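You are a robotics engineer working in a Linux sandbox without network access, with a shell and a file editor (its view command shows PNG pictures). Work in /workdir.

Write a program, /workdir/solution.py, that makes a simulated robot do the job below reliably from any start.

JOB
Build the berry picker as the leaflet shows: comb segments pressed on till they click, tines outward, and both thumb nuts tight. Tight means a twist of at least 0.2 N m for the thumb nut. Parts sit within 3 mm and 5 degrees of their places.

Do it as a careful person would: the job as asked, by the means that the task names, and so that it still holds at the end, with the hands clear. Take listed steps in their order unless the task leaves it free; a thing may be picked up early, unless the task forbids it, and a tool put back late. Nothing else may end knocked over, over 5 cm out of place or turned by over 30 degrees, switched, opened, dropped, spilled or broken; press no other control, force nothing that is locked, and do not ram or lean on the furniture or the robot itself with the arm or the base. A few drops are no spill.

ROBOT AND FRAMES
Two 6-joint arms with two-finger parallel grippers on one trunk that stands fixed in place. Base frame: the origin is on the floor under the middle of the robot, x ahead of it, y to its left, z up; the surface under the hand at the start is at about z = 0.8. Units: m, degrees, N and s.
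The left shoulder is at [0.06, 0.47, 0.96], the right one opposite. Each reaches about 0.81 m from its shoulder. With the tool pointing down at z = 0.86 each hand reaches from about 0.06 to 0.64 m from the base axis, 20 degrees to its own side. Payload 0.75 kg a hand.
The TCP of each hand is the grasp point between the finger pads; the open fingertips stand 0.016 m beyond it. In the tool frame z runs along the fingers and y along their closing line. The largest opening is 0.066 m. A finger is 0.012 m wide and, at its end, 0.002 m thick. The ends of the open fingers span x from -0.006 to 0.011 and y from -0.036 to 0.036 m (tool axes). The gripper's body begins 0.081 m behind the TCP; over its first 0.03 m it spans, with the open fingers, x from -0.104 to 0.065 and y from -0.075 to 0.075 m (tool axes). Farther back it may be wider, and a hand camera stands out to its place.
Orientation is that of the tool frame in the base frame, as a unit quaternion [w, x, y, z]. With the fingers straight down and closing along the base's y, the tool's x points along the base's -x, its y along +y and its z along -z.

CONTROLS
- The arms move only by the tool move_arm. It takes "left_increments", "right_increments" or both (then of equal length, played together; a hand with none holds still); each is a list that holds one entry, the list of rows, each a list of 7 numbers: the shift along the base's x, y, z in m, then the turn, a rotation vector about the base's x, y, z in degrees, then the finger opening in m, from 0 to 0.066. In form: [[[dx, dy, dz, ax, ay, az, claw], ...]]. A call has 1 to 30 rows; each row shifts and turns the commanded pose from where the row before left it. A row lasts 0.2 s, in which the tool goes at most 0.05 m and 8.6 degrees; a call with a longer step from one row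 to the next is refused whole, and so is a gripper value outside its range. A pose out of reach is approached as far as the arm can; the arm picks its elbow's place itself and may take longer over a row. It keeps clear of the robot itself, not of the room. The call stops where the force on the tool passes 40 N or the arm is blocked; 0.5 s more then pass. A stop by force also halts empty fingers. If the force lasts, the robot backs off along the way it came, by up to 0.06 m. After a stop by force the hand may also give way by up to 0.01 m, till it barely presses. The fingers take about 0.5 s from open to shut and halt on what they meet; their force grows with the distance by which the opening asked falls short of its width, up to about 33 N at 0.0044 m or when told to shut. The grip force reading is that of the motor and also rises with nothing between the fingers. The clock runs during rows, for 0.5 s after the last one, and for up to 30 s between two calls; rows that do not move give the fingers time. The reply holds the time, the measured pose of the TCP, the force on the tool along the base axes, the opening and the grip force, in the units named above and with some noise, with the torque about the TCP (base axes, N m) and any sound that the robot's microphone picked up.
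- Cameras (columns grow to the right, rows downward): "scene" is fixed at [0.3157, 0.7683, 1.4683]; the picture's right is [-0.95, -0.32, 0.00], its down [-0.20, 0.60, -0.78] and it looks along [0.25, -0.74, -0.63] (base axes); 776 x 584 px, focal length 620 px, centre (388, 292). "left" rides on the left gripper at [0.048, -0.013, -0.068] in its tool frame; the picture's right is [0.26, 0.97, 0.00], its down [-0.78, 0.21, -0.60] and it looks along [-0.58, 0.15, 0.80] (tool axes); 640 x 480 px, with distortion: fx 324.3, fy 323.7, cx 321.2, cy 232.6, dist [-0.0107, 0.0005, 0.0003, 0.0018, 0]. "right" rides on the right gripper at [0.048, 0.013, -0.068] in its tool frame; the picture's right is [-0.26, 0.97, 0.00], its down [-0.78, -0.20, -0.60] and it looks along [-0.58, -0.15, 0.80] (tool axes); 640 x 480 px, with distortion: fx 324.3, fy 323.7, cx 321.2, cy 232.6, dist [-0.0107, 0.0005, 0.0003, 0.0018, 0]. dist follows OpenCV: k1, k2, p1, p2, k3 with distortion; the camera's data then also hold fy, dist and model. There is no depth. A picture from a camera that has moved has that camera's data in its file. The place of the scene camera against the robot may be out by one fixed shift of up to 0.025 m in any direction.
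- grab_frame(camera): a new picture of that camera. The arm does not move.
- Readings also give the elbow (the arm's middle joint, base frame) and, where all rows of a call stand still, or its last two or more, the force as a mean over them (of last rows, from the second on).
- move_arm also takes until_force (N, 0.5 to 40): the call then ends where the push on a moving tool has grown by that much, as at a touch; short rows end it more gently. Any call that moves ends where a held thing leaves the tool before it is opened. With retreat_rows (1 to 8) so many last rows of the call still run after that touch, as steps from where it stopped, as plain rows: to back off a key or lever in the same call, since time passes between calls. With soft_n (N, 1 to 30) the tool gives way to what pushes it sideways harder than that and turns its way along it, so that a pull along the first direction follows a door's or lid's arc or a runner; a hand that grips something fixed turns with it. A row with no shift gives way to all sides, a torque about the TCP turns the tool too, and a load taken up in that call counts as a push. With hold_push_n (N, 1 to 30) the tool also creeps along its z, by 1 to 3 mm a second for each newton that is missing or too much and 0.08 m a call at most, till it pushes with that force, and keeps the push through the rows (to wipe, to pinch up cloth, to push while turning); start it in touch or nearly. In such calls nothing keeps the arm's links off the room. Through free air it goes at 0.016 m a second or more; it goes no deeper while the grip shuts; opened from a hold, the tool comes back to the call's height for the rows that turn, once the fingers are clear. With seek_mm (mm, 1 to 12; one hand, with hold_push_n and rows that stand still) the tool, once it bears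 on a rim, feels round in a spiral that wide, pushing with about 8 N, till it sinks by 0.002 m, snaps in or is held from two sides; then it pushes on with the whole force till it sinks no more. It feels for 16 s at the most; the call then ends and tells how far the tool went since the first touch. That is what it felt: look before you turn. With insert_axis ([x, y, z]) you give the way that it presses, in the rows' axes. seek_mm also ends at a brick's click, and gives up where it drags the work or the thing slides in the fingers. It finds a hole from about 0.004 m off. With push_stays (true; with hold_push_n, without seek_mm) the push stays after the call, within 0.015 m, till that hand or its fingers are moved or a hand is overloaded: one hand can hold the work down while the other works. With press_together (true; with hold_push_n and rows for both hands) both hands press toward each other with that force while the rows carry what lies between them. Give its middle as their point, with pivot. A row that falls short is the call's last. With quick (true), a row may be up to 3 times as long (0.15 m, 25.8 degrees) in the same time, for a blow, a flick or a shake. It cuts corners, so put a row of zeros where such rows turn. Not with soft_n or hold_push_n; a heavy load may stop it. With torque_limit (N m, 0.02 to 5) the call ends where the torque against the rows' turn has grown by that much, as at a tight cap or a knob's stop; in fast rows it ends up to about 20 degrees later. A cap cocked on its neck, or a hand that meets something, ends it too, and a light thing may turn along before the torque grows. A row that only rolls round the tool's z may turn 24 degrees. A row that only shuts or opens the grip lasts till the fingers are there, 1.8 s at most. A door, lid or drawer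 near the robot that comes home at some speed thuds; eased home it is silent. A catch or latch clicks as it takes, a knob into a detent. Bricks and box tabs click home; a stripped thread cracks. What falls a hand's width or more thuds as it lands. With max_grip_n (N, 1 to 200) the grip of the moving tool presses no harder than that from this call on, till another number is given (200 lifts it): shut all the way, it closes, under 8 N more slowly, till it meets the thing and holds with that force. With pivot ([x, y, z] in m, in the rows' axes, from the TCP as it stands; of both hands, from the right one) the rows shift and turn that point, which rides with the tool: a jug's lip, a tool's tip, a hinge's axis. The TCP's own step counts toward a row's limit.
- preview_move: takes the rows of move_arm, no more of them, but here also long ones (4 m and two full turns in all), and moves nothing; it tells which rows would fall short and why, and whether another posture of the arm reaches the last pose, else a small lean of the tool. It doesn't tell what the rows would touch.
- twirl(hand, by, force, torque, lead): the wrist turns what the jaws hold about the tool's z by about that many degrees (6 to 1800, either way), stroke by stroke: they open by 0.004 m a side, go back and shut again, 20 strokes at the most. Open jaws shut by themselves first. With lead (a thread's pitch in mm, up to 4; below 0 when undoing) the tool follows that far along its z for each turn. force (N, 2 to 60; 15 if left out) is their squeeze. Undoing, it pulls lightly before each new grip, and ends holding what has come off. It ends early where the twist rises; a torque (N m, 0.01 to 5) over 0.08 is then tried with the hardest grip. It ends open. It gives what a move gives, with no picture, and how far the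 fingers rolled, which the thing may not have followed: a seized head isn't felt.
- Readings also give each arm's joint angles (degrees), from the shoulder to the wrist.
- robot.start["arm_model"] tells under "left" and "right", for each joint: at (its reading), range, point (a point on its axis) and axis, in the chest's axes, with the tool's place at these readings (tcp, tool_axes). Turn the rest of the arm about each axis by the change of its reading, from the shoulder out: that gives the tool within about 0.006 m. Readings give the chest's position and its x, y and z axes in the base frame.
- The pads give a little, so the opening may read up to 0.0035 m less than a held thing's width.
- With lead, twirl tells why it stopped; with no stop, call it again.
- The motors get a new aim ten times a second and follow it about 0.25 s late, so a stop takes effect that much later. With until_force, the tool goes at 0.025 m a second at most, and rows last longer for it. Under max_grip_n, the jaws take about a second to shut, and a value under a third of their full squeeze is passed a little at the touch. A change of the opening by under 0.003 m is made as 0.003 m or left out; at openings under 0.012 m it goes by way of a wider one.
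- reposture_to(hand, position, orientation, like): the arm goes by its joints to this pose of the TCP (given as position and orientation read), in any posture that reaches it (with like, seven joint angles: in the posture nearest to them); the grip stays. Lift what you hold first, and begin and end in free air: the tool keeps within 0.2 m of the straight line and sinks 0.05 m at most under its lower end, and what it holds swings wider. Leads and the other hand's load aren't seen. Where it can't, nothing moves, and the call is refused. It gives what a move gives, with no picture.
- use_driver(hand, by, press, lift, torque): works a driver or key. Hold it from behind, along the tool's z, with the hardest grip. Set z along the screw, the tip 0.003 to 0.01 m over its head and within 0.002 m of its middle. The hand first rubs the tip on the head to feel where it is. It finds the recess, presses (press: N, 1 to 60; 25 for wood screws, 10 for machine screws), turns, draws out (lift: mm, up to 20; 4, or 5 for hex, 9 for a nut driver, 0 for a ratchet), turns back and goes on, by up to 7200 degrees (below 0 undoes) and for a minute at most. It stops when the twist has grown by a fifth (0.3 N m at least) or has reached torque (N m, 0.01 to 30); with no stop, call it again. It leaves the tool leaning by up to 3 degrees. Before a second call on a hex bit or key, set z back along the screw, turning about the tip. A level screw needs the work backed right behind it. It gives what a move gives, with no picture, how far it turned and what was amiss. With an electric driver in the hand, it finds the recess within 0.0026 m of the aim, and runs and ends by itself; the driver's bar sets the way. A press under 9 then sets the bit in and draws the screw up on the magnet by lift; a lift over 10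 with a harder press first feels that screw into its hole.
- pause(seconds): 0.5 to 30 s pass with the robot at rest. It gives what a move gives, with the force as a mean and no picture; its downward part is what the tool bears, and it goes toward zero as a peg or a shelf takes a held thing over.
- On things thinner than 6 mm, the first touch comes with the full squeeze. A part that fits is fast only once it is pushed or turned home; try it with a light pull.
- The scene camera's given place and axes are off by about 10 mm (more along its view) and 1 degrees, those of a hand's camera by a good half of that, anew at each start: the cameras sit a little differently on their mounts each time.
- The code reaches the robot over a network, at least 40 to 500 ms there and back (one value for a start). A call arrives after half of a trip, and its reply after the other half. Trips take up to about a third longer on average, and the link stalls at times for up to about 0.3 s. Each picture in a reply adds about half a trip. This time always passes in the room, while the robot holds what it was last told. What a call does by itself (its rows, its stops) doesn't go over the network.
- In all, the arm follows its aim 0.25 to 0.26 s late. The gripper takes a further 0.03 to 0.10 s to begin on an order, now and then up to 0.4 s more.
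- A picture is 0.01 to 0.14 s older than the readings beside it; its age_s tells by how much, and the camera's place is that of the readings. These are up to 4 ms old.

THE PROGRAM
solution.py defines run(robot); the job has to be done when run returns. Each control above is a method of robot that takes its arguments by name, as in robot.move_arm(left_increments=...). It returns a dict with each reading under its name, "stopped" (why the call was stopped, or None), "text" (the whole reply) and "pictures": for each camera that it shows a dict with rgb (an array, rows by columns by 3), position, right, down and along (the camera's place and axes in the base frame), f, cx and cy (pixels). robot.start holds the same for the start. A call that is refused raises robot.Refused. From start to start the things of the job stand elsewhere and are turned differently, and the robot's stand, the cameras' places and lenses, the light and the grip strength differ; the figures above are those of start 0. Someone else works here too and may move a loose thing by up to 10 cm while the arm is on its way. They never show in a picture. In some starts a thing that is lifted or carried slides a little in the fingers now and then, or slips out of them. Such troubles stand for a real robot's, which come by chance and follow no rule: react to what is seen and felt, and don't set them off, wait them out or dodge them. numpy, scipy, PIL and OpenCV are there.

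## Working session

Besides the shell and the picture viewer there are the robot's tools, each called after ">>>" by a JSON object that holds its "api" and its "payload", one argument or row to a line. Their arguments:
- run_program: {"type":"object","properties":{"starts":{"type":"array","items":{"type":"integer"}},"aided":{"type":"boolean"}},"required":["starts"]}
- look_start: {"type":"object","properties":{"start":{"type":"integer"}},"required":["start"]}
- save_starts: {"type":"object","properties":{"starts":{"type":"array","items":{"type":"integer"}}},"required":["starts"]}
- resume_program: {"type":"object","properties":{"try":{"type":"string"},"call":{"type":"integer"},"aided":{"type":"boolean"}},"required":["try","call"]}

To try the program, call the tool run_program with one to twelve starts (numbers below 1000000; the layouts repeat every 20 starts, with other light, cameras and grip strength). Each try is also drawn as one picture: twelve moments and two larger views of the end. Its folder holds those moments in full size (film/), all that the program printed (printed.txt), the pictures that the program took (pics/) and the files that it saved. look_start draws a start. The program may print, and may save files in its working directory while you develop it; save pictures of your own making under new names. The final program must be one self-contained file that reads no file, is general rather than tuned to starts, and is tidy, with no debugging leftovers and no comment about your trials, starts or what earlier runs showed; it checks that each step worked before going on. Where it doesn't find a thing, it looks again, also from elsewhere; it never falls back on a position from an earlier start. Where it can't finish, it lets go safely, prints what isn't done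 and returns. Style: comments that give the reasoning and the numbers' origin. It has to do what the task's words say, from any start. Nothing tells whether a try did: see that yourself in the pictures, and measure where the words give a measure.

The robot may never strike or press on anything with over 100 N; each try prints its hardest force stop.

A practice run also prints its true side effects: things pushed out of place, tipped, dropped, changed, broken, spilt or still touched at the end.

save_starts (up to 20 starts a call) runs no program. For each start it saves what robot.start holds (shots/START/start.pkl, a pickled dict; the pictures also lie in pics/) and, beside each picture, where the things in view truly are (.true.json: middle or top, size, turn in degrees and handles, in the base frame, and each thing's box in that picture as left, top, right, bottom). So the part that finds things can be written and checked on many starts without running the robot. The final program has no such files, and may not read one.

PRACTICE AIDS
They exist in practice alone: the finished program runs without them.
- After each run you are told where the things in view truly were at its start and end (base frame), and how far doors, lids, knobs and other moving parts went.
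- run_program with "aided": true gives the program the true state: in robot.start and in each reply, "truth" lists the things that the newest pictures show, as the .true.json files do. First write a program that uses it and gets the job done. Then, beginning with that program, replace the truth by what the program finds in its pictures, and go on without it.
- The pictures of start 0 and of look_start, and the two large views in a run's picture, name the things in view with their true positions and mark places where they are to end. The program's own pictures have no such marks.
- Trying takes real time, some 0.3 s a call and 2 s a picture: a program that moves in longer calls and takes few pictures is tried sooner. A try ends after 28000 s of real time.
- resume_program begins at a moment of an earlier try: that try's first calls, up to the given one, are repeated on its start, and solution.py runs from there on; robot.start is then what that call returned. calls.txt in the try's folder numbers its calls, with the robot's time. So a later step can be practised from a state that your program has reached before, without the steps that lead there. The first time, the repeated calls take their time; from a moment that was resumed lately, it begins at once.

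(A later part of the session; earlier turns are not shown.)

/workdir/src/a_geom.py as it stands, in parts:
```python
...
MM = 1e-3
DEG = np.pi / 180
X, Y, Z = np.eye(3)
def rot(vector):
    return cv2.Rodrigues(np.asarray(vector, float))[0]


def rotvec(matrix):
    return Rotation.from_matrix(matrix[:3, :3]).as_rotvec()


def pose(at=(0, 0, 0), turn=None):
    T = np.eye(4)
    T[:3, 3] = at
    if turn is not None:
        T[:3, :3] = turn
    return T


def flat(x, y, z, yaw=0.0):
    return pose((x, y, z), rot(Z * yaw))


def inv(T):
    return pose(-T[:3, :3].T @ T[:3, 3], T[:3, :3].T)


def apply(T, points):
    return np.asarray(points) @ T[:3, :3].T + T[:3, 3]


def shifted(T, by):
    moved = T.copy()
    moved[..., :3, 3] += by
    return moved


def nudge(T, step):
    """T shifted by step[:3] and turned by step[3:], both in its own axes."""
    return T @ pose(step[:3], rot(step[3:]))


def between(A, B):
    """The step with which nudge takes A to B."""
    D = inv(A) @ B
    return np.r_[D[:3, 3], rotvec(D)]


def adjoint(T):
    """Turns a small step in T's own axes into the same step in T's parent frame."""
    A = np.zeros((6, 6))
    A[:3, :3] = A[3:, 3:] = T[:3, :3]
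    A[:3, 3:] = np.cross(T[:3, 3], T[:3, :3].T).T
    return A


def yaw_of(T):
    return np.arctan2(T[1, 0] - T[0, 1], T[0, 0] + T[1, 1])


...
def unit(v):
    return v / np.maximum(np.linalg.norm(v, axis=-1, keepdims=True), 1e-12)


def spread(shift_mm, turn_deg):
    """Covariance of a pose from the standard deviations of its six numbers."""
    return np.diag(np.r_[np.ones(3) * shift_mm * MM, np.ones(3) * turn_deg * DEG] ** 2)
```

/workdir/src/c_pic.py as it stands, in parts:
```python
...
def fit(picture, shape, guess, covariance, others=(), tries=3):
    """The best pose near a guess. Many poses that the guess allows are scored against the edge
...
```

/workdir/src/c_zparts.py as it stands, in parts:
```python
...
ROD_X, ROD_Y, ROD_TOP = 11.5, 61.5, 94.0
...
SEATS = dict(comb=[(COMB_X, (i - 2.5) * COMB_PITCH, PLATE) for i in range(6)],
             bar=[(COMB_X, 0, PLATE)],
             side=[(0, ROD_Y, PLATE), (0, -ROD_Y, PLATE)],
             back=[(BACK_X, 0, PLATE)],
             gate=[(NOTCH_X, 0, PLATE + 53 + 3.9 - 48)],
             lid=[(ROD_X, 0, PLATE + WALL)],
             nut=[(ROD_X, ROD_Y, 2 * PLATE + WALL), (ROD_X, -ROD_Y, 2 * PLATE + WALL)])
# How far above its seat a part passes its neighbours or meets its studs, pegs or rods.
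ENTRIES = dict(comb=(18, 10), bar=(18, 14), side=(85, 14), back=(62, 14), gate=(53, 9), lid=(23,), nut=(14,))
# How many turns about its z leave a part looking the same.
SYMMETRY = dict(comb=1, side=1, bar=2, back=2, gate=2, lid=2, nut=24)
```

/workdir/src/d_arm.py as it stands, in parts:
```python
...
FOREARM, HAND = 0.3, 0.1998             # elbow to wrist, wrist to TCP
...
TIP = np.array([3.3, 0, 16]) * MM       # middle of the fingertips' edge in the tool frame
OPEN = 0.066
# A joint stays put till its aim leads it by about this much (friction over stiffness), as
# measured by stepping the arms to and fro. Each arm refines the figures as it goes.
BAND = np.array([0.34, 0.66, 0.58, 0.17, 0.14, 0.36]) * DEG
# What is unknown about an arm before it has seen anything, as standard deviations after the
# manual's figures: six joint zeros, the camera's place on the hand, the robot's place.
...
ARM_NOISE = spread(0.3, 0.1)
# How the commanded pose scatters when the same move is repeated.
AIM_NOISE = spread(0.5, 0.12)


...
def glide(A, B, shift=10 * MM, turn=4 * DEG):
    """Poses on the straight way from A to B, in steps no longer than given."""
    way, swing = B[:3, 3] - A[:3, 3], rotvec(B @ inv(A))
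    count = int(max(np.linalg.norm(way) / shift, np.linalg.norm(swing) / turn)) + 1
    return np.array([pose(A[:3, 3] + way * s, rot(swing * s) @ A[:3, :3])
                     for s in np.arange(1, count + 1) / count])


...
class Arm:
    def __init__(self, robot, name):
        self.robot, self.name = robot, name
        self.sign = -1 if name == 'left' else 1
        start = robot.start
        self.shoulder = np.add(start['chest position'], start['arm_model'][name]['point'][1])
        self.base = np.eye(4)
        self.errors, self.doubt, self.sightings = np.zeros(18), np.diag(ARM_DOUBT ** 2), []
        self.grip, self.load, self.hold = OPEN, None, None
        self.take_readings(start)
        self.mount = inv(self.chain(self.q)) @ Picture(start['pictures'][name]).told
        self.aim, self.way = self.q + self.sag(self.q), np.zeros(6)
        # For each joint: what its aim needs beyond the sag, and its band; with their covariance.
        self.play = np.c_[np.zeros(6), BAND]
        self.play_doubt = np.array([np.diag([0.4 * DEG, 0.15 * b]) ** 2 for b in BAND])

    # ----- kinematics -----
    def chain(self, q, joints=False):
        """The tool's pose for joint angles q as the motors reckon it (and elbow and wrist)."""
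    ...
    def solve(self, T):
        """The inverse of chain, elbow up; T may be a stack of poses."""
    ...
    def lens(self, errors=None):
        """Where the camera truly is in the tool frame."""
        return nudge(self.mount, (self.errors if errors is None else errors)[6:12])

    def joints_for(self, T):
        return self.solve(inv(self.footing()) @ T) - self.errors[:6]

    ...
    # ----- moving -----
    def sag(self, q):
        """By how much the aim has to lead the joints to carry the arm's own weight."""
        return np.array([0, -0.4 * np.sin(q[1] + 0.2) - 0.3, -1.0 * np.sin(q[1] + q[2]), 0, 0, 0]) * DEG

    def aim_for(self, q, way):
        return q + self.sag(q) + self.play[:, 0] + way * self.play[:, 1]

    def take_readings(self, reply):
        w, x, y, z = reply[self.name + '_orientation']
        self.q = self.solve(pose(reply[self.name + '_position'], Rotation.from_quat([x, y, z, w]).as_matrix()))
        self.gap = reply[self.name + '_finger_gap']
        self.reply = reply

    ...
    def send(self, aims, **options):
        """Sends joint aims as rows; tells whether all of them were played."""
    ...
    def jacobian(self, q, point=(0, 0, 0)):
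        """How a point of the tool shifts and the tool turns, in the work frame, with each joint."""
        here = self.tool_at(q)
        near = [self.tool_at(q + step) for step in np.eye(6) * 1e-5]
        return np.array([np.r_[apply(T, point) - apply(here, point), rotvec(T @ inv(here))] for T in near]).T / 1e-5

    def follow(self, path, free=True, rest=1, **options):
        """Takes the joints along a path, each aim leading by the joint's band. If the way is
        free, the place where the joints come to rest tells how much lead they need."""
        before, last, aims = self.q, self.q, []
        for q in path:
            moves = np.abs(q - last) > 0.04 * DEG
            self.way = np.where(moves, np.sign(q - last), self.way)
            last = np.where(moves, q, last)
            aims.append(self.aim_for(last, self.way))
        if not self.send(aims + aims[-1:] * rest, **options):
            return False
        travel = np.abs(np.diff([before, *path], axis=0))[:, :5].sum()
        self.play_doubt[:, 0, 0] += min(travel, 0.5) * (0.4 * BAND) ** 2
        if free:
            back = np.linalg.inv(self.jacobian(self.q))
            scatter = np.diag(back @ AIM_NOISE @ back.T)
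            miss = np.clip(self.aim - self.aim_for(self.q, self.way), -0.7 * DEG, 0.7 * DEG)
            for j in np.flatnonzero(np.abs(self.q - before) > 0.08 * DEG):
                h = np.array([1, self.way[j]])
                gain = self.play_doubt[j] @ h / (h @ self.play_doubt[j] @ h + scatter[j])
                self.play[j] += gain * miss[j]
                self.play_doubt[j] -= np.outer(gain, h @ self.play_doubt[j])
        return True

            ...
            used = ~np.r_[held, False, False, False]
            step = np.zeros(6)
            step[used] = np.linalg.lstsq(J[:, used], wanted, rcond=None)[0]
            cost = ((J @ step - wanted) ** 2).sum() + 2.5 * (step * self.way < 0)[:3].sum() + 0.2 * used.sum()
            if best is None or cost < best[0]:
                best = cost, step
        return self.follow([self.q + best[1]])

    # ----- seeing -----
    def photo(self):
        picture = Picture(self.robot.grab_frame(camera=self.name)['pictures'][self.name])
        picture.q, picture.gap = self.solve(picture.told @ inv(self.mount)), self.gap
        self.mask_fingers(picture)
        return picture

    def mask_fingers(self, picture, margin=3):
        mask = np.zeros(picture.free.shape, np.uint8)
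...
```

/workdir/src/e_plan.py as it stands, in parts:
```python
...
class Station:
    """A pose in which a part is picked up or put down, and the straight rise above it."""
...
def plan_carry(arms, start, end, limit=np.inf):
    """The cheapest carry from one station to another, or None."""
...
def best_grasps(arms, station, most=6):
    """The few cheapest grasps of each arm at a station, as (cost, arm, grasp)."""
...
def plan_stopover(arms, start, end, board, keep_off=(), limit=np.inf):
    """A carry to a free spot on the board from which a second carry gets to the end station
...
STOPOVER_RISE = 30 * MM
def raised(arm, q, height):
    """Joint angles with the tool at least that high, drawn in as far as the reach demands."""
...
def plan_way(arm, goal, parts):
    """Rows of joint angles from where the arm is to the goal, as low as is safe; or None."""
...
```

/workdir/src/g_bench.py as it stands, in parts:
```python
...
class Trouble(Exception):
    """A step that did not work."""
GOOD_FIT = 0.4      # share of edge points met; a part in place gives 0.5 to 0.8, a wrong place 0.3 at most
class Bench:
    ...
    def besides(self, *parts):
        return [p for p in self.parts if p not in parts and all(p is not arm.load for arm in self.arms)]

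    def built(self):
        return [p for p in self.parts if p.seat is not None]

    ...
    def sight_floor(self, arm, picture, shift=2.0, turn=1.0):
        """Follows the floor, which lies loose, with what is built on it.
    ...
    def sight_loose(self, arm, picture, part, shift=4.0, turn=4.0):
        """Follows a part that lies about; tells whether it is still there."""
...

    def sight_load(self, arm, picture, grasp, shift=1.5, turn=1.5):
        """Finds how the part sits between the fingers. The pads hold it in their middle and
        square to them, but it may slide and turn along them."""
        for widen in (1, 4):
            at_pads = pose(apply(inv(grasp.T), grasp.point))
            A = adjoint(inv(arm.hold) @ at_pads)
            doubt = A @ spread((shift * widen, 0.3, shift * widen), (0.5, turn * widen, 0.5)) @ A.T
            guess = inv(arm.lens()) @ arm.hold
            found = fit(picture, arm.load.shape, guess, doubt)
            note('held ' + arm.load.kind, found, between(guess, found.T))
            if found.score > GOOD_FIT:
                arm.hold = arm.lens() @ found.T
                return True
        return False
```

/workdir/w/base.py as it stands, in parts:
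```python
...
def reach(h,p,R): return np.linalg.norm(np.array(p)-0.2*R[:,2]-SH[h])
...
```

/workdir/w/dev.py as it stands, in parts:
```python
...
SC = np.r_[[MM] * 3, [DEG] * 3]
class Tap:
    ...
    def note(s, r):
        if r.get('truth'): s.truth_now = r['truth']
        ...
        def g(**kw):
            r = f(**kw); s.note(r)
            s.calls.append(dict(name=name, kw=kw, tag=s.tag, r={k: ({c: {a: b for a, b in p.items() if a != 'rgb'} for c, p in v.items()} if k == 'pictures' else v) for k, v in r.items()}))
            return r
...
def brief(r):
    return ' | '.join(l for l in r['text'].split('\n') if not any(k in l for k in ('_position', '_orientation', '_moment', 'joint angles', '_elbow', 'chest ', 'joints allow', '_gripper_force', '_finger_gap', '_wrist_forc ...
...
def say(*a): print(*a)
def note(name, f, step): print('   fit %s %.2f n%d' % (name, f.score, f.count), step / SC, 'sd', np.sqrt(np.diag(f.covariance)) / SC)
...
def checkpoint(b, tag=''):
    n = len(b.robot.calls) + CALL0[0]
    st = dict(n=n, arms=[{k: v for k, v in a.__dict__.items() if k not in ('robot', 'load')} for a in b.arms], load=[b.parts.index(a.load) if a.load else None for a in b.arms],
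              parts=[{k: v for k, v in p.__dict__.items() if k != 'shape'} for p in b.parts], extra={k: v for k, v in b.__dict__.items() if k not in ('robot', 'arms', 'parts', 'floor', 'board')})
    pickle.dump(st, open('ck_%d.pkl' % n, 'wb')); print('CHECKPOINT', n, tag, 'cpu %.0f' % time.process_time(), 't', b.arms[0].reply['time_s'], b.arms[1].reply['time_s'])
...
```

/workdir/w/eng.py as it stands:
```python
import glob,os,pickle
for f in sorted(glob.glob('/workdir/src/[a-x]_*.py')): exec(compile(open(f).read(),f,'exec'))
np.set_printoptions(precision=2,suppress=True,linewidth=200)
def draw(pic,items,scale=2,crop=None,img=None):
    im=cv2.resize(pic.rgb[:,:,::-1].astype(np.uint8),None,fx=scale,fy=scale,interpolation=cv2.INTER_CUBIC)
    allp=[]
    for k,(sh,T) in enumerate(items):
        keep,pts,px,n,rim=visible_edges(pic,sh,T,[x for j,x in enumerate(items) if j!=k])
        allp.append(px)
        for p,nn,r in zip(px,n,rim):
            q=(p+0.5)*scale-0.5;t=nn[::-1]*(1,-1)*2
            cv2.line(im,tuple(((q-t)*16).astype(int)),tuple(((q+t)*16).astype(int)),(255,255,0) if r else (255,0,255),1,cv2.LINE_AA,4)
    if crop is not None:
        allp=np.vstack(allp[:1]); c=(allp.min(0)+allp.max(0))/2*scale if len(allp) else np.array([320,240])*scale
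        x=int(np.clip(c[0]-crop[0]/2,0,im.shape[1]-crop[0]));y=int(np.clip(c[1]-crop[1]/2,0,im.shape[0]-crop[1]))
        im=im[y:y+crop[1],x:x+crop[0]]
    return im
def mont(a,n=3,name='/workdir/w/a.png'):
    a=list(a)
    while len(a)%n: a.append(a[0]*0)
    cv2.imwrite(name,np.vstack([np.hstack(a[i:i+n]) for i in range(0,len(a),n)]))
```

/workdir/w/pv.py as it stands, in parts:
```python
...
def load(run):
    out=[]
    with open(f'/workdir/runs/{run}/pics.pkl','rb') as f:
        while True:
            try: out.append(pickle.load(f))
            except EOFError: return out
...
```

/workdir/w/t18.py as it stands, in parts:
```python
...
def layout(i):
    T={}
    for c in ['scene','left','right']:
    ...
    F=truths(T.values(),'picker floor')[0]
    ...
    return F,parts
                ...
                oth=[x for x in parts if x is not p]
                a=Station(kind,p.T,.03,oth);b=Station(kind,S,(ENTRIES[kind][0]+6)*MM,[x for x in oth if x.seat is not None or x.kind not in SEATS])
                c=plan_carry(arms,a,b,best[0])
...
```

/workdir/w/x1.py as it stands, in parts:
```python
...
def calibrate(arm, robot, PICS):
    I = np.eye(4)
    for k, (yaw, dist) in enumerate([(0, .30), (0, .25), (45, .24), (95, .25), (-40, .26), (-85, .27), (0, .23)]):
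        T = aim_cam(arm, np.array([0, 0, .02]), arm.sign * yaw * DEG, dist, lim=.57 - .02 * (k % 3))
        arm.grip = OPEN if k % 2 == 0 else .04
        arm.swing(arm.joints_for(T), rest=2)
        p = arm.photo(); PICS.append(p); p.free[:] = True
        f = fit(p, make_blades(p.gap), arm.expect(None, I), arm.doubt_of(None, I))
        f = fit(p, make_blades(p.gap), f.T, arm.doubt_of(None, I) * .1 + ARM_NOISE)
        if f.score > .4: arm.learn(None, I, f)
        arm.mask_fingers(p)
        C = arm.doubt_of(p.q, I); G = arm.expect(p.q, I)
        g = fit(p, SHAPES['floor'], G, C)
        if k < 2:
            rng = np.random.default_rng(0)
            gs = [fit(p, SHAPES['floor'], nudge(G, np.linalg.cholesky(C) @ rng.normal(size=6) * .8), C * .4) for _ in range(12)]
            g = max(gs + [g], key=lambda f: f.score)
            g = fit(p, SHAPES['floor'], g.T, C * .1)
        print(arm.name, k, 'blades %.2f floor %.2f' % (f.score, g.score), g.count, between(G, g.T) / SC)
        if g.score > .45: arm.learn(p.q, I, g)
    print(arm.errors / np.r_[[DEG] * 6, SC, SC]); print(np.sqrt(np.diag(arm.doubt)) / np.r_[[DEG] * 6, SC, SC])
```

```bash
cd /workdir/w; cat > t24.py <<'EOF'
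from eng import *
class R: pass
r=R();r.start=pickle.load(open('../shots/2/start.pkl','rb'))
def tau(A,x):
    J=A.jacobian(x['q'],(0,0,-HAND));return -np.r_[J[:3,:3].T@x['F'],J[3:,3:].T@x['M']]
rows=[]
for run in ('009_start2','009_start7'):
  L=pickle.load(open(f'../runs/{run}/log.pkl','rb'))
  for arm in('left','right'):
    A=Arm(r,arm)
    E=[x for x in L if x['arm']==arm and x['tag']=='edge']
    for i,x in enumerate(E):
        T,e,w=A.chain(x['q'],True);reach=np.hypot(*(w-A.shoulder)[:2]);fr=np.hypot(*(w-e)[:2])
        rows.append((1-2*(i%2),reach,fr,x['aim']-x['q'],tau(A,x),x['J'],x['q'],run+arm))
way=np.array([x[0] for x in rows]);reach=np.array([x[1] for x in rows]);fr=np.array([x[2] for x in rows]);Y=np.array([x[3] for x in rows])/DEG;TQ=np.array([x[4] for x in rows])
print(reach.min(),reach.max(),fr.min(),fr.max())
res=np.zeros_like(Y)
for j in range(6):
    F=np.c_[np.ones(len(way)),way] if j!=1 else np.c_[np.ones(len(way)),way,reach-.5,way*(reach-.5)]
    c=np.linalg.lstsq(F,Y[:,j],rcond=None)[0];ct=np.linalg.lstsq(F,TQ[:,j],rcond=None)[0];res[:,j]=Y[:,j]-F@c
    print(j,c.round(3),'sd',res[:,j].std().round(3),'tau',ct,(TQ[:,j]-F@ct).std().round(2),'K',round(ct[1]/c[1]/DEG))
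C=np.array([x[5]@(e*DEG) for x,e in zip(rows,res)])/np.r_[[MM]*3,[DEG]*3]
print('cartesian sd',C.std(0))
for k in sorted(set(x[7] for x in rows)):
    m=np.array([x[7]==k for x in rows]);print(k,res[m].mean(0),(res[m]*way[m,None]).mean(0),C[m].std(0))
print(np.corrcoef(res.T))
EOF
python t24.py
```

```text
0.37328382218098244 0.5605145016964617 0.28096128393438374 0.29999935580049775
0 [0.04 0.26] sd 0.109 tau [0.03 0.35] 0.1 K 78
1 [-1.24  0.76 -3.18  1.37] sd 0.164 tau [-0.58  1.91 -1.15  3.9 ] 0.14 K 144
2 [-0.52  0.33] sd 0.304 tau [-0.21  1.04] 0.2 K 180
3 [0.04 0.12] sd 0.16 tau [0.   0.07] 0.05 K 37
4 [-0.01  0.14] sd 0.22 tau [0.   0.06] 0.08 K 26
5 [0.02 0.26] sd 0.183 tau [0.   0.11] 0.04 K 25
cartesian sd [0.78 0.81 1.08 0.17 0.21 0.15]
009_start2left [-0.03 -0.05  0.06  0.04 -0.07 -0.04] [-0.    0.06  0.03 -0.02  0.05  0.04] [0.94 0.92 1.11 0.19 0.19 0.16]
009_start2right [ 0.01  0.03 -0.03 -0.02  0.07 -0.03] [ 0.05 -0.01 -0.04  0.01  0.   -0.05] [0.81 0.91 1.31 0.17 0.23 0.16]
009_start7left [-0.02 -0.01  0.01  0.01 -0.04  0.04] [ 0.04 -0.04  0.03 -0.05 -0.05  0.03] [0.64 0.64 0.68 0.14 0.19 0.13]
009_start7right [ 0.04  0.03 -0.04 -0.03  0.04  0.02] [-0.09 -0.01 -0.02  0.06 -0.01 -0.02] [0.66 0.69 1.1  0.16 0.22 0.16]
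[[ 1.    0.14 -0.18 -0.45  0.11  0.47]
 [ 0.14  1.   -0.76 -0.03  0.76  0.18]
 [-0.18 -0.76  1.    0.16 -0.7  -0.05]
 [-0.45 -0.03  0.16  1.   -0.03 -0.31]
 [ 0.11  0.76 -0.7  -0.03  1.    0.05]
 [ 0.47  0.18 -0.05 -0.31  0.05  1.  ]]
```

```bash
cd /workdir; python - <<'EOF'
import re
s=open('src/d_arm.py').read()
s=s.replace('''# A joint stays put till its aim leads it by about this much (friction over stiffness), as
# measured by stepping the arms to and fro. Each arm refines the figures as it goes.
BAND = np.array([0.34, 0.66, 0.58, 0.17, 0.14, 0.36]) * DEG
''','''# A joint's aim has to lead it by the sag to carry the arm, and by the band on top of that to
# overcome its friction. Measured by stepping the arms to and fro, with the wrist 0.5 m out;
# the shoulder's figures grow with that distance, by the last two (per m).
SAG = np.array([0, -1.24, -0.52, 0, 0, 0]) * DEG
BAND = np.array([0.26, 0.76, 0.33, 0.12, 0.14, 0.26]) * DEG
SAG_GROWTH, BAND_GROWTH = -3.2 * DEG, 1.4 * DEG
STIFFNESS = np.array([75, 150, 185, 38, 40, 25])    # N m for a radian of lead, from the same steps
''')
s=s.replace('''# How the commanded pose scatters when the same move is repeated.
AIM_NOISE = spread(0.5, 0.12)
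''','')
s=s.replace('''        self.aim, self.way = self.q + self.sag(self.q), np.zeros(6)
        # For each joint: what its aim needs beyond the sag, and its band; with their covariance.
        self.play = np.c_[np.zeros(6), BAND]
        self.play_doubt = np.array([np.diag([0.4 * DEG, 0.15 * b]) ** 2 for b in BAND])
''','''        # The joints' aims, the way each last moved (-1, 0, 1), and the lead that was found missing.
        self.aim, self.way, self.bias = self.q, np.zeros(6), np.zeros(6)
''')
a=s.index('    def sag(self, q):');b=s.index('    def take_readings')
s=s[:a]+'''    def aim_for(self, q, way):
        farther = np.hypot(*(self.chain(q, joints=True)[2] - self.shoulder)[:2]) - 0.5
        aim = q + SAG + way * BAND + self.bias
        aim[1] += farther * (SAG_GROWTH + way[1] * BAND_GROWTH)
        return aim

'''+s[b:]
s=s.replace('''                self.aim, self.way = self.q + self.sag(self.q), np.zeros(6)
                return False''','''                self.aim, self.way = self.q, np.zeros(6)
                return False''')
a=s.index('    def follow(');b=s.index('    # ----- seeing')
s=s[:a]+'''    def aims_along(self, path):
        last, aims = self.q, []
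        for q in path:
            moves = np.abs(q - last) > 0.05 * DEG
            self.way = np.where(moves, np.sign(q - last), self.way)
            last = np.where(moves, q, last)
            aims.append(self.aim_for(last, self.way))
        return aims

    def follow(self, path, rest=1, **options):
        """Takes the joints along a path, each aim leading by the joint's band."""
        aims = self.aims_along(path)
        return self.send(aims + aims[-1:] * rest, **options)

    def line(self, T, shift=15 * MM, turn=6 * DEG, **options):
        return self.follow(self.joints_for(glide(self.tool, T, shift, turn)), **options)

    def ramp(self, T, point, drift=(0, 0), roll=0.03 * DEG):
        """The way down to T, as a function that gives the tool's pose at a height above it.

        A joint at rest may be anywhere within its band, but one that slides trails its aim by a
        known amount. So the tool also tilts a little as it comes down, about a point of its own,
        just enough to keep the waist and the elbow sliding (by roll and 0.06 degrees a mm).
        drift is a sideways offset for each unit of height, to pass a neighbour."""
        J, up = self.jacobian(self.joints_for(T), point), np.r_[drift, 1]
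        plain = np.linalg.solve(J, np.r_[up, 0, 0, 0])
        rates = plain[0] + np.copysign(roll / MM, plain[0]), min(plain[2], -0.06 * DEG / MM)
        tilt = J[3:] @ np.linalg.solve(np.vstack([J[[0, 1, 2, 5]], np.eye(6)[[0, 2]]]), np.r_[up, 0, rates])
        pivot = apply(T, point)

        def at(height):
            turn = rot(tilt * np.clip(height, 0, 20 * MM))
            return pose(pivot - turn @ pivot + (up if height > 0 else Z) * height, turn) @ T
        return at

    def come_down(self, ramp, top, bottom, step=2 * MM, back_up=False):
        """Slides down a ramp between two heights, if need be after backing up to the first."""
        path = [self.joints_for(ramp(h)) for h in np.linspace(top, bottom, int((top - bottom) / step) + 2)]
        aims = self.aims_along(list(np.linspace(self.q, path[0], 4)[[1, 2, 3, 3]])) if back_up else []
        self.way = np.sign(self.joints_for(ramp(1 * MM)) - self.joints_for(ramp(3 * MM)))
        aims += [self.aim_for(q, self.way) for q in path]
        return self.send(aims + aims[-1:] * 2)

    def adapt(self, T, gain=0.5):
        """After a free slide to T. Half of the miss is chance, so only the other half is made good."""
        self.bias = np.clip(self.bias + gain * (self.joints_for(T) - self.q), -0.8 * DEG, 0.8 * DEG)

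    def push(self, force, point):
        """Presses straight down from where the tool is. A command that merely lies lower would
        push sideways as well, so each joint gets the lead that its share of the load needs."""
        lead = self.jacobian(self.q, point)[:3].T @ (-Z * force) / STIFFNESS
        self.way = np.where(np.abs(lead) > 0.2 * BAND, np.sign(lead), 0)
        return self.send(np.linspace(self.aim, self.aim_for(self.q, self.way) + lead, 4)[[1, 2, 3, 3, 3]])

    def relax(self):
        self.way = np.zeros(6)
        return self.send(np.linspace(self.aim, self.aim_for(self.q, self.way), 3)[[1, 2, 2]])

'''+s[b:]
open('src/d_arm.py','w').write(s)

s=open('src/c_zparts.py').read()
a=s.index('# How far above its seat');b=s.index('# How many turns')
s=s[:a]+'''# How far above its seat a part clears its neighbours.
CLEAR = dict(comb=18, bar=18, side=85, back=62, gate=53, lid=23, nut=14)
# Where it has to be threaded on or in: the height above its seat, and the points of it that must hit.
ENTRIES = dict(comb=[(10, [(-11, 0, 0), (11, 0, 0)])],
               bar=[(15, [(0, -ROD_Y, 0), (0, ROD_Y, 0)])],
               side=[(85, [(ROD_X, 0, 0)]), (14, [(50, 0, 0)])],
               back=[(62, [(0, -30, 0), (0, 30, 0)]), (14, [(0, -35, 0), (0, 35, 0)])],
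               gate=[(7, [(0, -ROD_Y, 48), (0, ROD_Y, 48)])],
               lid=[(23, [(0, -ROD_Y, 0), (0, ROD_Y, 0)])],
               nut=[(14, [(0, 0, 0)])])
'''+s[b:]
open('src/c_zparts.py','w').write(s)

s=open('src/g_bench.py').read()
a=s.index('    def sight_load')
s=s[:a]+'''    def sight_load(self, arm, picture, grasp, shift=1.0, turn=1.0):
        """Finds how the part sits between the fingers. The pads hold it in their middle and
        square to them, but it may slide and turn along them."""
        pads = pose(apply(inv(grasp.T), grasp.point))
        slid = between(pads, arm.hold @ grasp.T @ pads) * (1, 0, 1, 0, 1, 0)
        hold = nudge(pads, slid) @ inv(grasp.T @ pads)
        A = adjoint(inv(hold) @ pads)
        for widen in (1, 6):
            doubt = A @ spread((shift * widen, 0.15, shift * widen), (0.25, turn * widen, 0.25)) @ A.T
            found = fit(picture, arm.load.shape, inv(arm.lens()) @ hold, doubt)
            note('held ' + arm.load.kind, found, between(hold, arm.lens() @ found.T))
            if found.score > GOOD_FIT:
                arm.hold = arm.lens() @ found.T
                return True
        return False
'''
open('src/g_bench.py','w').write(s)
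EOF
cat > src/h_act.py <<'EOF'

# ---------------------------------------------------------------------------
# Picking, carrying and building in.
# ---------------------------------------------------------------------------
RAMP, HOVER = 17 * MM, 5 * MM       # above an entry: where the slide down begins, and its last halt


def arrival(kind):
    """The height above its seat to which a part is carried."""
    return max((CLEAR[kind] + 8) * MM, ENTRIES[kind][0][0] * MM + RAMP)


class Builder(Bench):
    def go(self, arm, q):
        """Takes an arm to joint angles q round all that is known to stand about."""
        for other in self.arms:
            if other is not arm and np.abs(other.q - other.park).max() > 5 * DEG:
                self.travel(other, other.park)
        self.travel(arm, q)

    def travel(self, arm, q):
        way = plan_way(arm, q, self.besides())
        if way is None:
            raise Trouble('no free way for the %s arm' % arm.name)
        if not arm.follow(way, rest=2):
            raise Trouble('the %s arm was stopped on its way' % arm.name)

    def squeeze(self, arm, opening):
        arm.grip = opening
        arm.send([arm.aim] * 2)

    def pick(self, part, carry):
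        arm, grasp = carry.arm, carry.grasp
        twin = inv(part.T) @ carry.start
        arm.grip = OPEN
        tool = carry.start @ grasp.T
        self.go(arm, raised(arm, arm.joints_for(tool), tool[2, 3] + 55 * MM))
        if not self.sight_loose(arm, arm.photo(), part):
            raise Trouble('the %s is not where it was' % part.kind)
        arm.grip = grasp.opening
        ramp = arm.ramp(part.T @ twin @ grasp.T, TIP)
        arm.come_down(ramp, arm.tool[2, 3] - tool[2, 3], 18 * MM, step=6 * MM)
        say('   hover', between(ramp(18 * MM), arm.tool) / SC)
        arm.adapt(ramp(18 * MM))
        self.sight_loose(arm, arm.photo(), part, 1.5, 1.5)
        tool = part.T @ twin @ grasp.T
        arm.come_down(arm.ramp(tool, TIP), 18 * MM, 0, step=3 * MM)
        say('   at part', between(tool, arm.tool) / SC)
        self.squeeze(arm, 0.0)
        say('   gap', arm.gap, grasp.width)
        if not -4 * MM < arm.gap - grasp.width < 2 * MM:
            raise Trouble('the fingers missed the %s' % part.kind)
        arm.load, arm.hold = part, inv(arm.tool) @ part.T @ twin
        arm.line(shifted(arm.tool, Z * STOPOVER_RISE), shift=6 * MM, rest=2)
        self.sight_load(arm, arm.photo(), grasp)

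    def release(self, arm, grasp, rise):
        part = arm.load
        part.T = arm.tool @ arm.hold
        self.squeeze(arm, round(grasp.width + 9 * MM, 3))
        arm.load = None
        arm.line(shifted(arm.tool, Z * rise), shift=8 * MM)

    def put_down(self, carry):
        arm, part = carry.arm, carry.arm.load
        self.go(arm, arm.joints_for(shifted(carry.end @ inv(arm.hold), Z * STOPOVER_RISE)))
        self.sight_load(arm, arm.photo(), carry.grasp)
        tool = carry.end @ inv(arm.hold)
        arm.come_down(arm.ramp(tool, TIP), STOPOVER_RISE, -3 * MM, step=3 * MM)
        say('   put down', between(tool, arm.tool) / SC)
        arm.relax()
        self.release(arm, carry.grasp, 35 * MM)
        part.T = flat(*part.T[:2, 3], 0, yaw_of(part.T))

    def gauge(self, arm, grasp, seat):
        """Looks at the held part and the floor together. Returns the tool's pose for the seat."""
        picture = arm.photo()
        if not self.sight_load(arm, picture, grasp):
            say('   NOT SEEN in the hand')
        floor = self.sight_floor(arm, picture)
        if floor is None:
            raise Trouble('the floor is not where it was')
        return floor @ seat @ inv(arm.hold)

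    def thread(self, arm, grasp, seat, entry, points, first):
        """Brings the held part's holes over their pegs, and a few mm down onto them."""
        kind = arm.load.kind
        neighbours = [p.seat[:2, 3] for p in self.built() if p.kind == kind == 'comb']
        drift = self.floor.T[:2, :2] @ unit(seat[:2, 3] - np.mean(neighbours, 0)) / 4 if neighbours else (0, 0)
        seated = self.gauge(arm, grasp, seat) if first else self.floor.T @ seat @ inv(arm.hold)

        def ramp_to(seated, offset):
            middle = apply(arm.hold, points.mean(0))
            return arm.ramp(shifted(seated, Z * entry + offset), middle, drift, 0.03 * DEG if first else 0)

        for attempt in range(8):
            offset = rot(Z * 2.4 * attempt) @ X * 0.35 * MM * np.sqrt(max(attempt - 1, 0))
            for loop in range(3):
                ramp = ramp_to(seated, offset)
                height = arm.tool[2, 3] - ramp(0)[2, 3]
                if height > RAMP + 5 * MM:
                    arm.come_down(ramp, height, RAMP, step=6 * MM)
                arm.come_down(ramp, RAMP, HOVER, back_up=height < RAMP - 5 * MM)
                if abs(arm.tool[2, 3] - ramp(HOVER)[2, 3]) < 4 * MM:
                    arm.adapt(ramp(HOVER))
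                say('   hover', (apply(arm.tool @ arm.hold, points.mean(0)) - apply(ramp(HOVER) @ arm.hold, points.mean(0))) / MM, rotvec(arm.tool @ inv(ramp(HOVER))) / DEG)
                seated = self.gauge(arm, grasp, seat)
                ramp = ramp_to(seated, offset)
                miss = apply(arm.tool @ arm.hold, points) - apply(ramp(HOVER) @ arm.hold, points)
                say('   miss', (miss / MM).round(1).tolist())
                if np.linalg.norm(miss[:, :2], axis=1).max() < 1.3 * MM and miss[:, 2].min() > -2.5 * MM:
                    break
            arm.come_down(ramp, HOVER, -8 * MM, step=1 * MM)
            sunk = apply(ramp(0) @ arm.hold, points) - apply(arm.tool @ arm.hold, points)
            say('   ENTRY', kind, attempt, 'loops', loop + 1, 'sunk', (sunk / MM).round(1).tolist(), arm.reply[arm.name + '_wrist_force'], brief(arm.reply))
            if sunk[:, 2].mean() > 2.8 * MM:
                return seated
        raise Trouble('the %s does not go on' % kind)

    def build_in(self, carry, seat):
        arm, part = carry.arm, carry.arm.load
        self.go(arm, arm.joints_for(shifted(self.floor.T @ seat @ inv(arm.hold), Z * arrival(part.kind))))
        for i, (entry, points) in enumerate(ENTRIES[part.kind]):
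            seated = self.thread(arm, carry.grasp, seat, entry * MM, np.array(points) * MM, i == 0)
        if part.kind == 'nut':
            checkpoint(self, 'nut on'); raise SystemExit
        above = arm.tool[2, 3] - seated[2, 3]
        arm.come_down(arm.ramp(shifted(seated, Z * above), TIP), 0, -above - 4 * MM, step=3 * MM)
        say('   seat', (arm.tool[:3, 3] - seated[:3, 3]) / MM, arm.reply[arm.name + '_wrist_force'], brief(arm.reply))
        for force in (8, 12, 16, 20, 24, 28) if part.kind == 'comb' else (5,):
            arm.push(force, apply(arm.hold, carry.grasp.point))
            say('   push', force, (arm.tool[:3, 3] - seated[:3, 3]) / MM, arm.reply[arm.name + '_wrist_force'], brief(arm.reply))
            if 'snap' in arm.reply['text']:
                break
        arm.relax()
        say('   SEATED', part.kind, between(arm.tool @ arm.hold, self.gauge(arm, carry.grasp, seat) @ arm.hold) / SC)
        self.release(arm, carry.grasp, 40 * MM)
        part.seat = seat
        part.T = self.floor.T @ seat
        self.sight_floor(arm, arm.photo())

    def carry_to_seat(self, kind, seat):
        """Builds in the handiest part of a kind, by way of a free spot if need be."""
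        for _ in range(4):
            best, direct, chosen, carry = np.inf, False, None, None
            for part in [p for p in self.parts if p.kind == kind and p.seat is None]:
                start = Station(kind, part.T, STOPOVER_RISE, self.besides(part))
                end = Station(kind, self.floor.T @ seat, arrival(kind), self.besides(part))
                plan = plan_carry(self.arms, start, end, best)
                if plan:
                    best, direct, chosen, carry = plan.cost, True, part, plan
                if best > 2.5:
                    cost, plan = plan_stopover(self.arms, start, end, self.board.T, limit=best - 2.5)
                    if plan:
                        best, direct, chosen, carry = cost + 2.5, False, part, plan
            if carry is None:
                raise Trouble('no way to bring a %s to its place' % kind)
            say('carry', kind, carry.arm.name, 'direct' if direct else 'stopover', round(best, 1), 'lean', round(np.arccos(-carry.grasp.T[2, 2]) / DEG), carry.start[:3, 3], carry.end[:3, 3])
            self.pick(chosen, carry)
            if direct:
                return self.build_in(carry, inv(self.floor.T) @ carry.end)
            self.put_down(carry)
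EOF
sed -i 's/arm.swing(arm.joints_for(T), rest=2)/arm.follow(joint_line(arm.q, arm.joints_for(T)), rest=2)/' w/x1.py
sed -i 's/(ENTRIES\[kind\]\[0\]+6)\*MM/arrival(kind)/' w/t18.py
cd w; python t18.py 2 7 4
```

```text
start 2 [ 0.42 -0.04] {'comb': 6, 'bar': 1, 'side': 2, 'back': 1, 'gate': 1, 'lid': 1, 'nut': 2}
  comb 45.0 0.0 direct left lean 0 pt [ 0.   0.  12.5]  t 0.1
  comb 27.0 0.7 direct right lean 0 pt [ 0.   0.  12.5]  t 0.2
  comb 9.0 1.0 direct left lean 10 pt [ 0.   0.  12.5]  t 0.4
  comb -9.0 1.5 direct left lean 10 pt [ 0.   0.  12.5]  t 0.4
  comb -27.0 1.9 direct left lean 14 pt [ 0.   0.  12.5]  t 0.5
  comb -45.0 3.0 direct left lean 19 pt [ 0.   0.  12.5]  t 0.7
  bar 0 0.0 direct right lean 0 pt [ 0.  0. 25.]  t 0.8
  side 61.5 1.3 direct left lean 14 pt [-12.   0.  51.]  t 0.9
   side (0, -61.5, 9.0) NONE
  back 0 1.5 direct right lean 14 pt [  0. -15.  51.]  t 1.1
  gate 0 0.0 direct right lean 0 pt [ 0.  0. 48.]  t 1.2
  lid 0 0.6 direct right lean 10 pt [ 0.   0.  41.5]  t 1.3
  nut 61.5 0.6 direct left lean 10 pt [ 0.  0. 10.]  t 2.2
  nut -61.5 0.8 direct right lean 0 pt [ 0.  0. 10.]  t 2.8
start 7 [0.42 0.01] {'comb': 6, 'bar': 1, 'side': 2, 'back': 1, 'gate': 1, 'lid': 1, 'nut': 2}
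  comb -45.0 0.4 direct left lean 10 pt [ 0.   0.  12.5]  t 0.4
  comb -27.0 0.9 direct left lean 4 pt [ 0.   0.  12.5]  t 0.8
  comb -9.0 0.7 direct left lean 0 pt [ 0.   0.  12.5]  t 1.3
  comb 9.0 0.7 direct left lean 0 pt [ 0.   0.  12.5]  t 1.6
  comb 27.0 0.7 direct left lean 0 pt [ 0.   0.  12.5]  t 2.0
  comb 45.0 1.7 direct left lean 14 pt [ 0.   0.  12.5]  t 2.1
  bar 0 0.1 direct right lean 4 pt [ 0.  0. 25.]  t 2.1
  side 61.5 0.1 direct left lean 4 pt [ 0.  0. 51.]  t 2.1
  side -61.5 7.1 direct left lean 35 pt [-45.   0.  43.]  t 2.3
  back 0 3.9 direct right lean 19 pt [ 0. 30. 51.]  t 2.6
  gate 0 0.5 direct right lean 4 pt [  0. -15.  48.]  t 2.6
  lid 0 2.9 direct right lean 19 pt [-20.    0.   41.5]  t 2.8
  nut 61.5 0.1 direct left lean 4 pt [ 0.  0. 10.]  t 3.3
  nut -61.5 0.1 direct right lean 4 pt [ 0.  0. 10.]  t 3.3
start 4 [ 0.42 -0.04] {'comb': 6, 'bar': 1, 'side': 2, 'back': 1, 'gate': 1, 'lid': 1, 'nut': 2}
  comb 45.0 0.0 direct left lean 0 pt [ 0.   0.  12.5]  t 0.4
  comb 27.0 0.8 direct left lean 4 pt [ 0.   0.  12.5]  t 0.9
  comb 9.0 1.0 direct left lean 10 pt [ 0.   0.  12.5]  t 1.4
  comb -9.0 1.6 direct left lean 14 pt [ 0.   0.  12.5]  t 1.8
  comb -27.0 3.3 relay left lean 4 pt [ 0.   0.  12.5] (array([-0.16,  0.1 ]), -150) t 2.4
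  comb -45.0 4.2 relay left lean 14 pt [ 0.   0.  12.5] (array([-0.16,  0.1 ]), -120) t 2.8
  bar 0 0.0 direct right lean 0 pt [ 0.  0. 25.]  t 2.9
  side 61.5 1.3 direct left lean 14 pt [-12.   0.  51.]  t 2.9
  side -61.5 2.9 relay left lean 0 pt [ 0.  0. 51.] (array([-0.14,  0.12]), 60) t 3.1
  back 0 1.5 direct right lean 14 pt [  0. -15.  51.]  t 3.1
  gate 0 0.0 direct right lean 0 pt [ 0.  0. 48.]  t 3.1
  lid 0 0.6 direct right lean 10 pt [ 0.   0.  41.5]  t 3.1
  nut 61.5 1.7 direct right lean 19 pt [ 0.  0. 10.]  t 4.2
  nut -61.5 1.6 direct right lean 4 pt [ 0.  0. 10.]  t 5.0
```

```bash
cd /workdir/w; cat t19.py; cat > t25.py <<'EOF'
from t18 import *
class R: pass
i=2;F,parts=layout(i);r=R();r.start=pickle.load(open(f'../shots/{i}/start.pkl','rb'));arms=[Arm(r,'left'),Arm(r,'right')]
for a in arms:a.base=inv(F)
for kind in('comb','bar','side'):
    for seat,p in zip(SEATS[kind][:1 if kind=='side' else 6],[p for p in parts if p.kind==kind]): p.T=p.seat=pose(np.array(seat)*MM)
p=[p for p in parts if p.kind=='side' and p.seat is None][0];oth=[x for x in parts if x is not p]
a=Station('side',p.T,.03,oth);b=Station('side',pose(np.array(SEATS['side'][1])*MM),arrival('side'),oth)
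for s in(a,b): print([(round(c,1),m.name,g.point/MM,round(np.arccos(-g.T[2,2])/DEG)) for c,m,g in best_grasps(arms,s)])
print([(x.kind,x.T[:2,3]) for x in parts if x.seat is None])
print(plan_stopover(arms,a,b,flat(.02,0,0)))
EOF
python t25.py
```

```text
from t18 import *
class R: pass
i=int(sys.argv[1]);kind=sys.argv[2];k=int(sys.argv[3])
F,parts=layout(i);r=R();r.start=pickle.load(open(f'../shots/{i}/start.pkl','rb'));arms=[Arm(r,'left'),Arm(r,'right')]
for a in arms:a.base=inv(F)
for kk,seats in SEATS.items():
    if kk==kind:break
    for p,s in zip([p for p in parts if p.kind==kk],seats): p.T=p.seat=pose(np.array(s)*MM)
S=pose(np.array(SEATS[kind][k])*MM)
for p in [p for p in parts if p.kind==kind]:
    oth=[x for x in parts if x is not p];print(kind,p.T[:3,3],yaw_of(p.T)/DEG,(F@p.T)[:3,3])
    a=Station(kind,p.T,.03,oth);b=Station(kind,S,(ENTRIES[kind][0]+6)*MM,[x for x in oth if x.seat is not None or x.kind not in SEATS])
    for st in(a,b):
        print([(round(c,1),arm.name[0],round(np.arccos(-g.T[2,2])/DEG),g.point[:2]/MM) for c,arm,g in best_grasps(arms,st,3)],[st.strains(arm).min().round(1) for arm in arms])
[(np.float64(0.0), 'left', array([ 0.,  0., 51.]), 0), (np.float64(0.0), 'left', array([ 0.,  0., 51.]), 0), (np.float64(0.1), 'left', array([ 0.,  0., 51.]), 5), (np.float64(0.1), 'left', array([ 0.,  0., 51.]), 5), (np.float64(0.1), 'left', array([ 0.,  0., 51.]), 5), (np.float64(0.1), 'left', array([ 0.,  0., 51.]), 5)]
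[(np.float64(0.0), 'right', array([ 0.,  0., 51.]), 0), (np.float64(0.0), 'right', array([ 0.,  0., 51.]), 0), (np.float64(0.1), 'right', array([ 0.,  0., 51.]), 5), (np.float64(0.1), 'right', array([ 0.,  0., 51.]), 5), (np.float64(0.1), 'right', array([ 0.,  0., 51.]), 5), (np.float64(0.1), 'right', array([ 0.,  0., 51.]), 5)]
[('side', array([0.08, 0.22])), ('back', array([ 0.13, -0.25])), ('gate', array([ 0.08, -0.25])), ('lid', array([-0.11, -0.31])), ('nut', array([-0.14, -0.04])), ('nut', array([-0.17,  0.08])), ('floor', array([0., 0.])), ('board', array([0.02, 0.  ])), ('surroundings', array([0.02, 0.  ])), ('side_rack', array([0.09, 0.25])), ('back_rack', array([ 0.1 , -0.25]))]
(inf, None)
```

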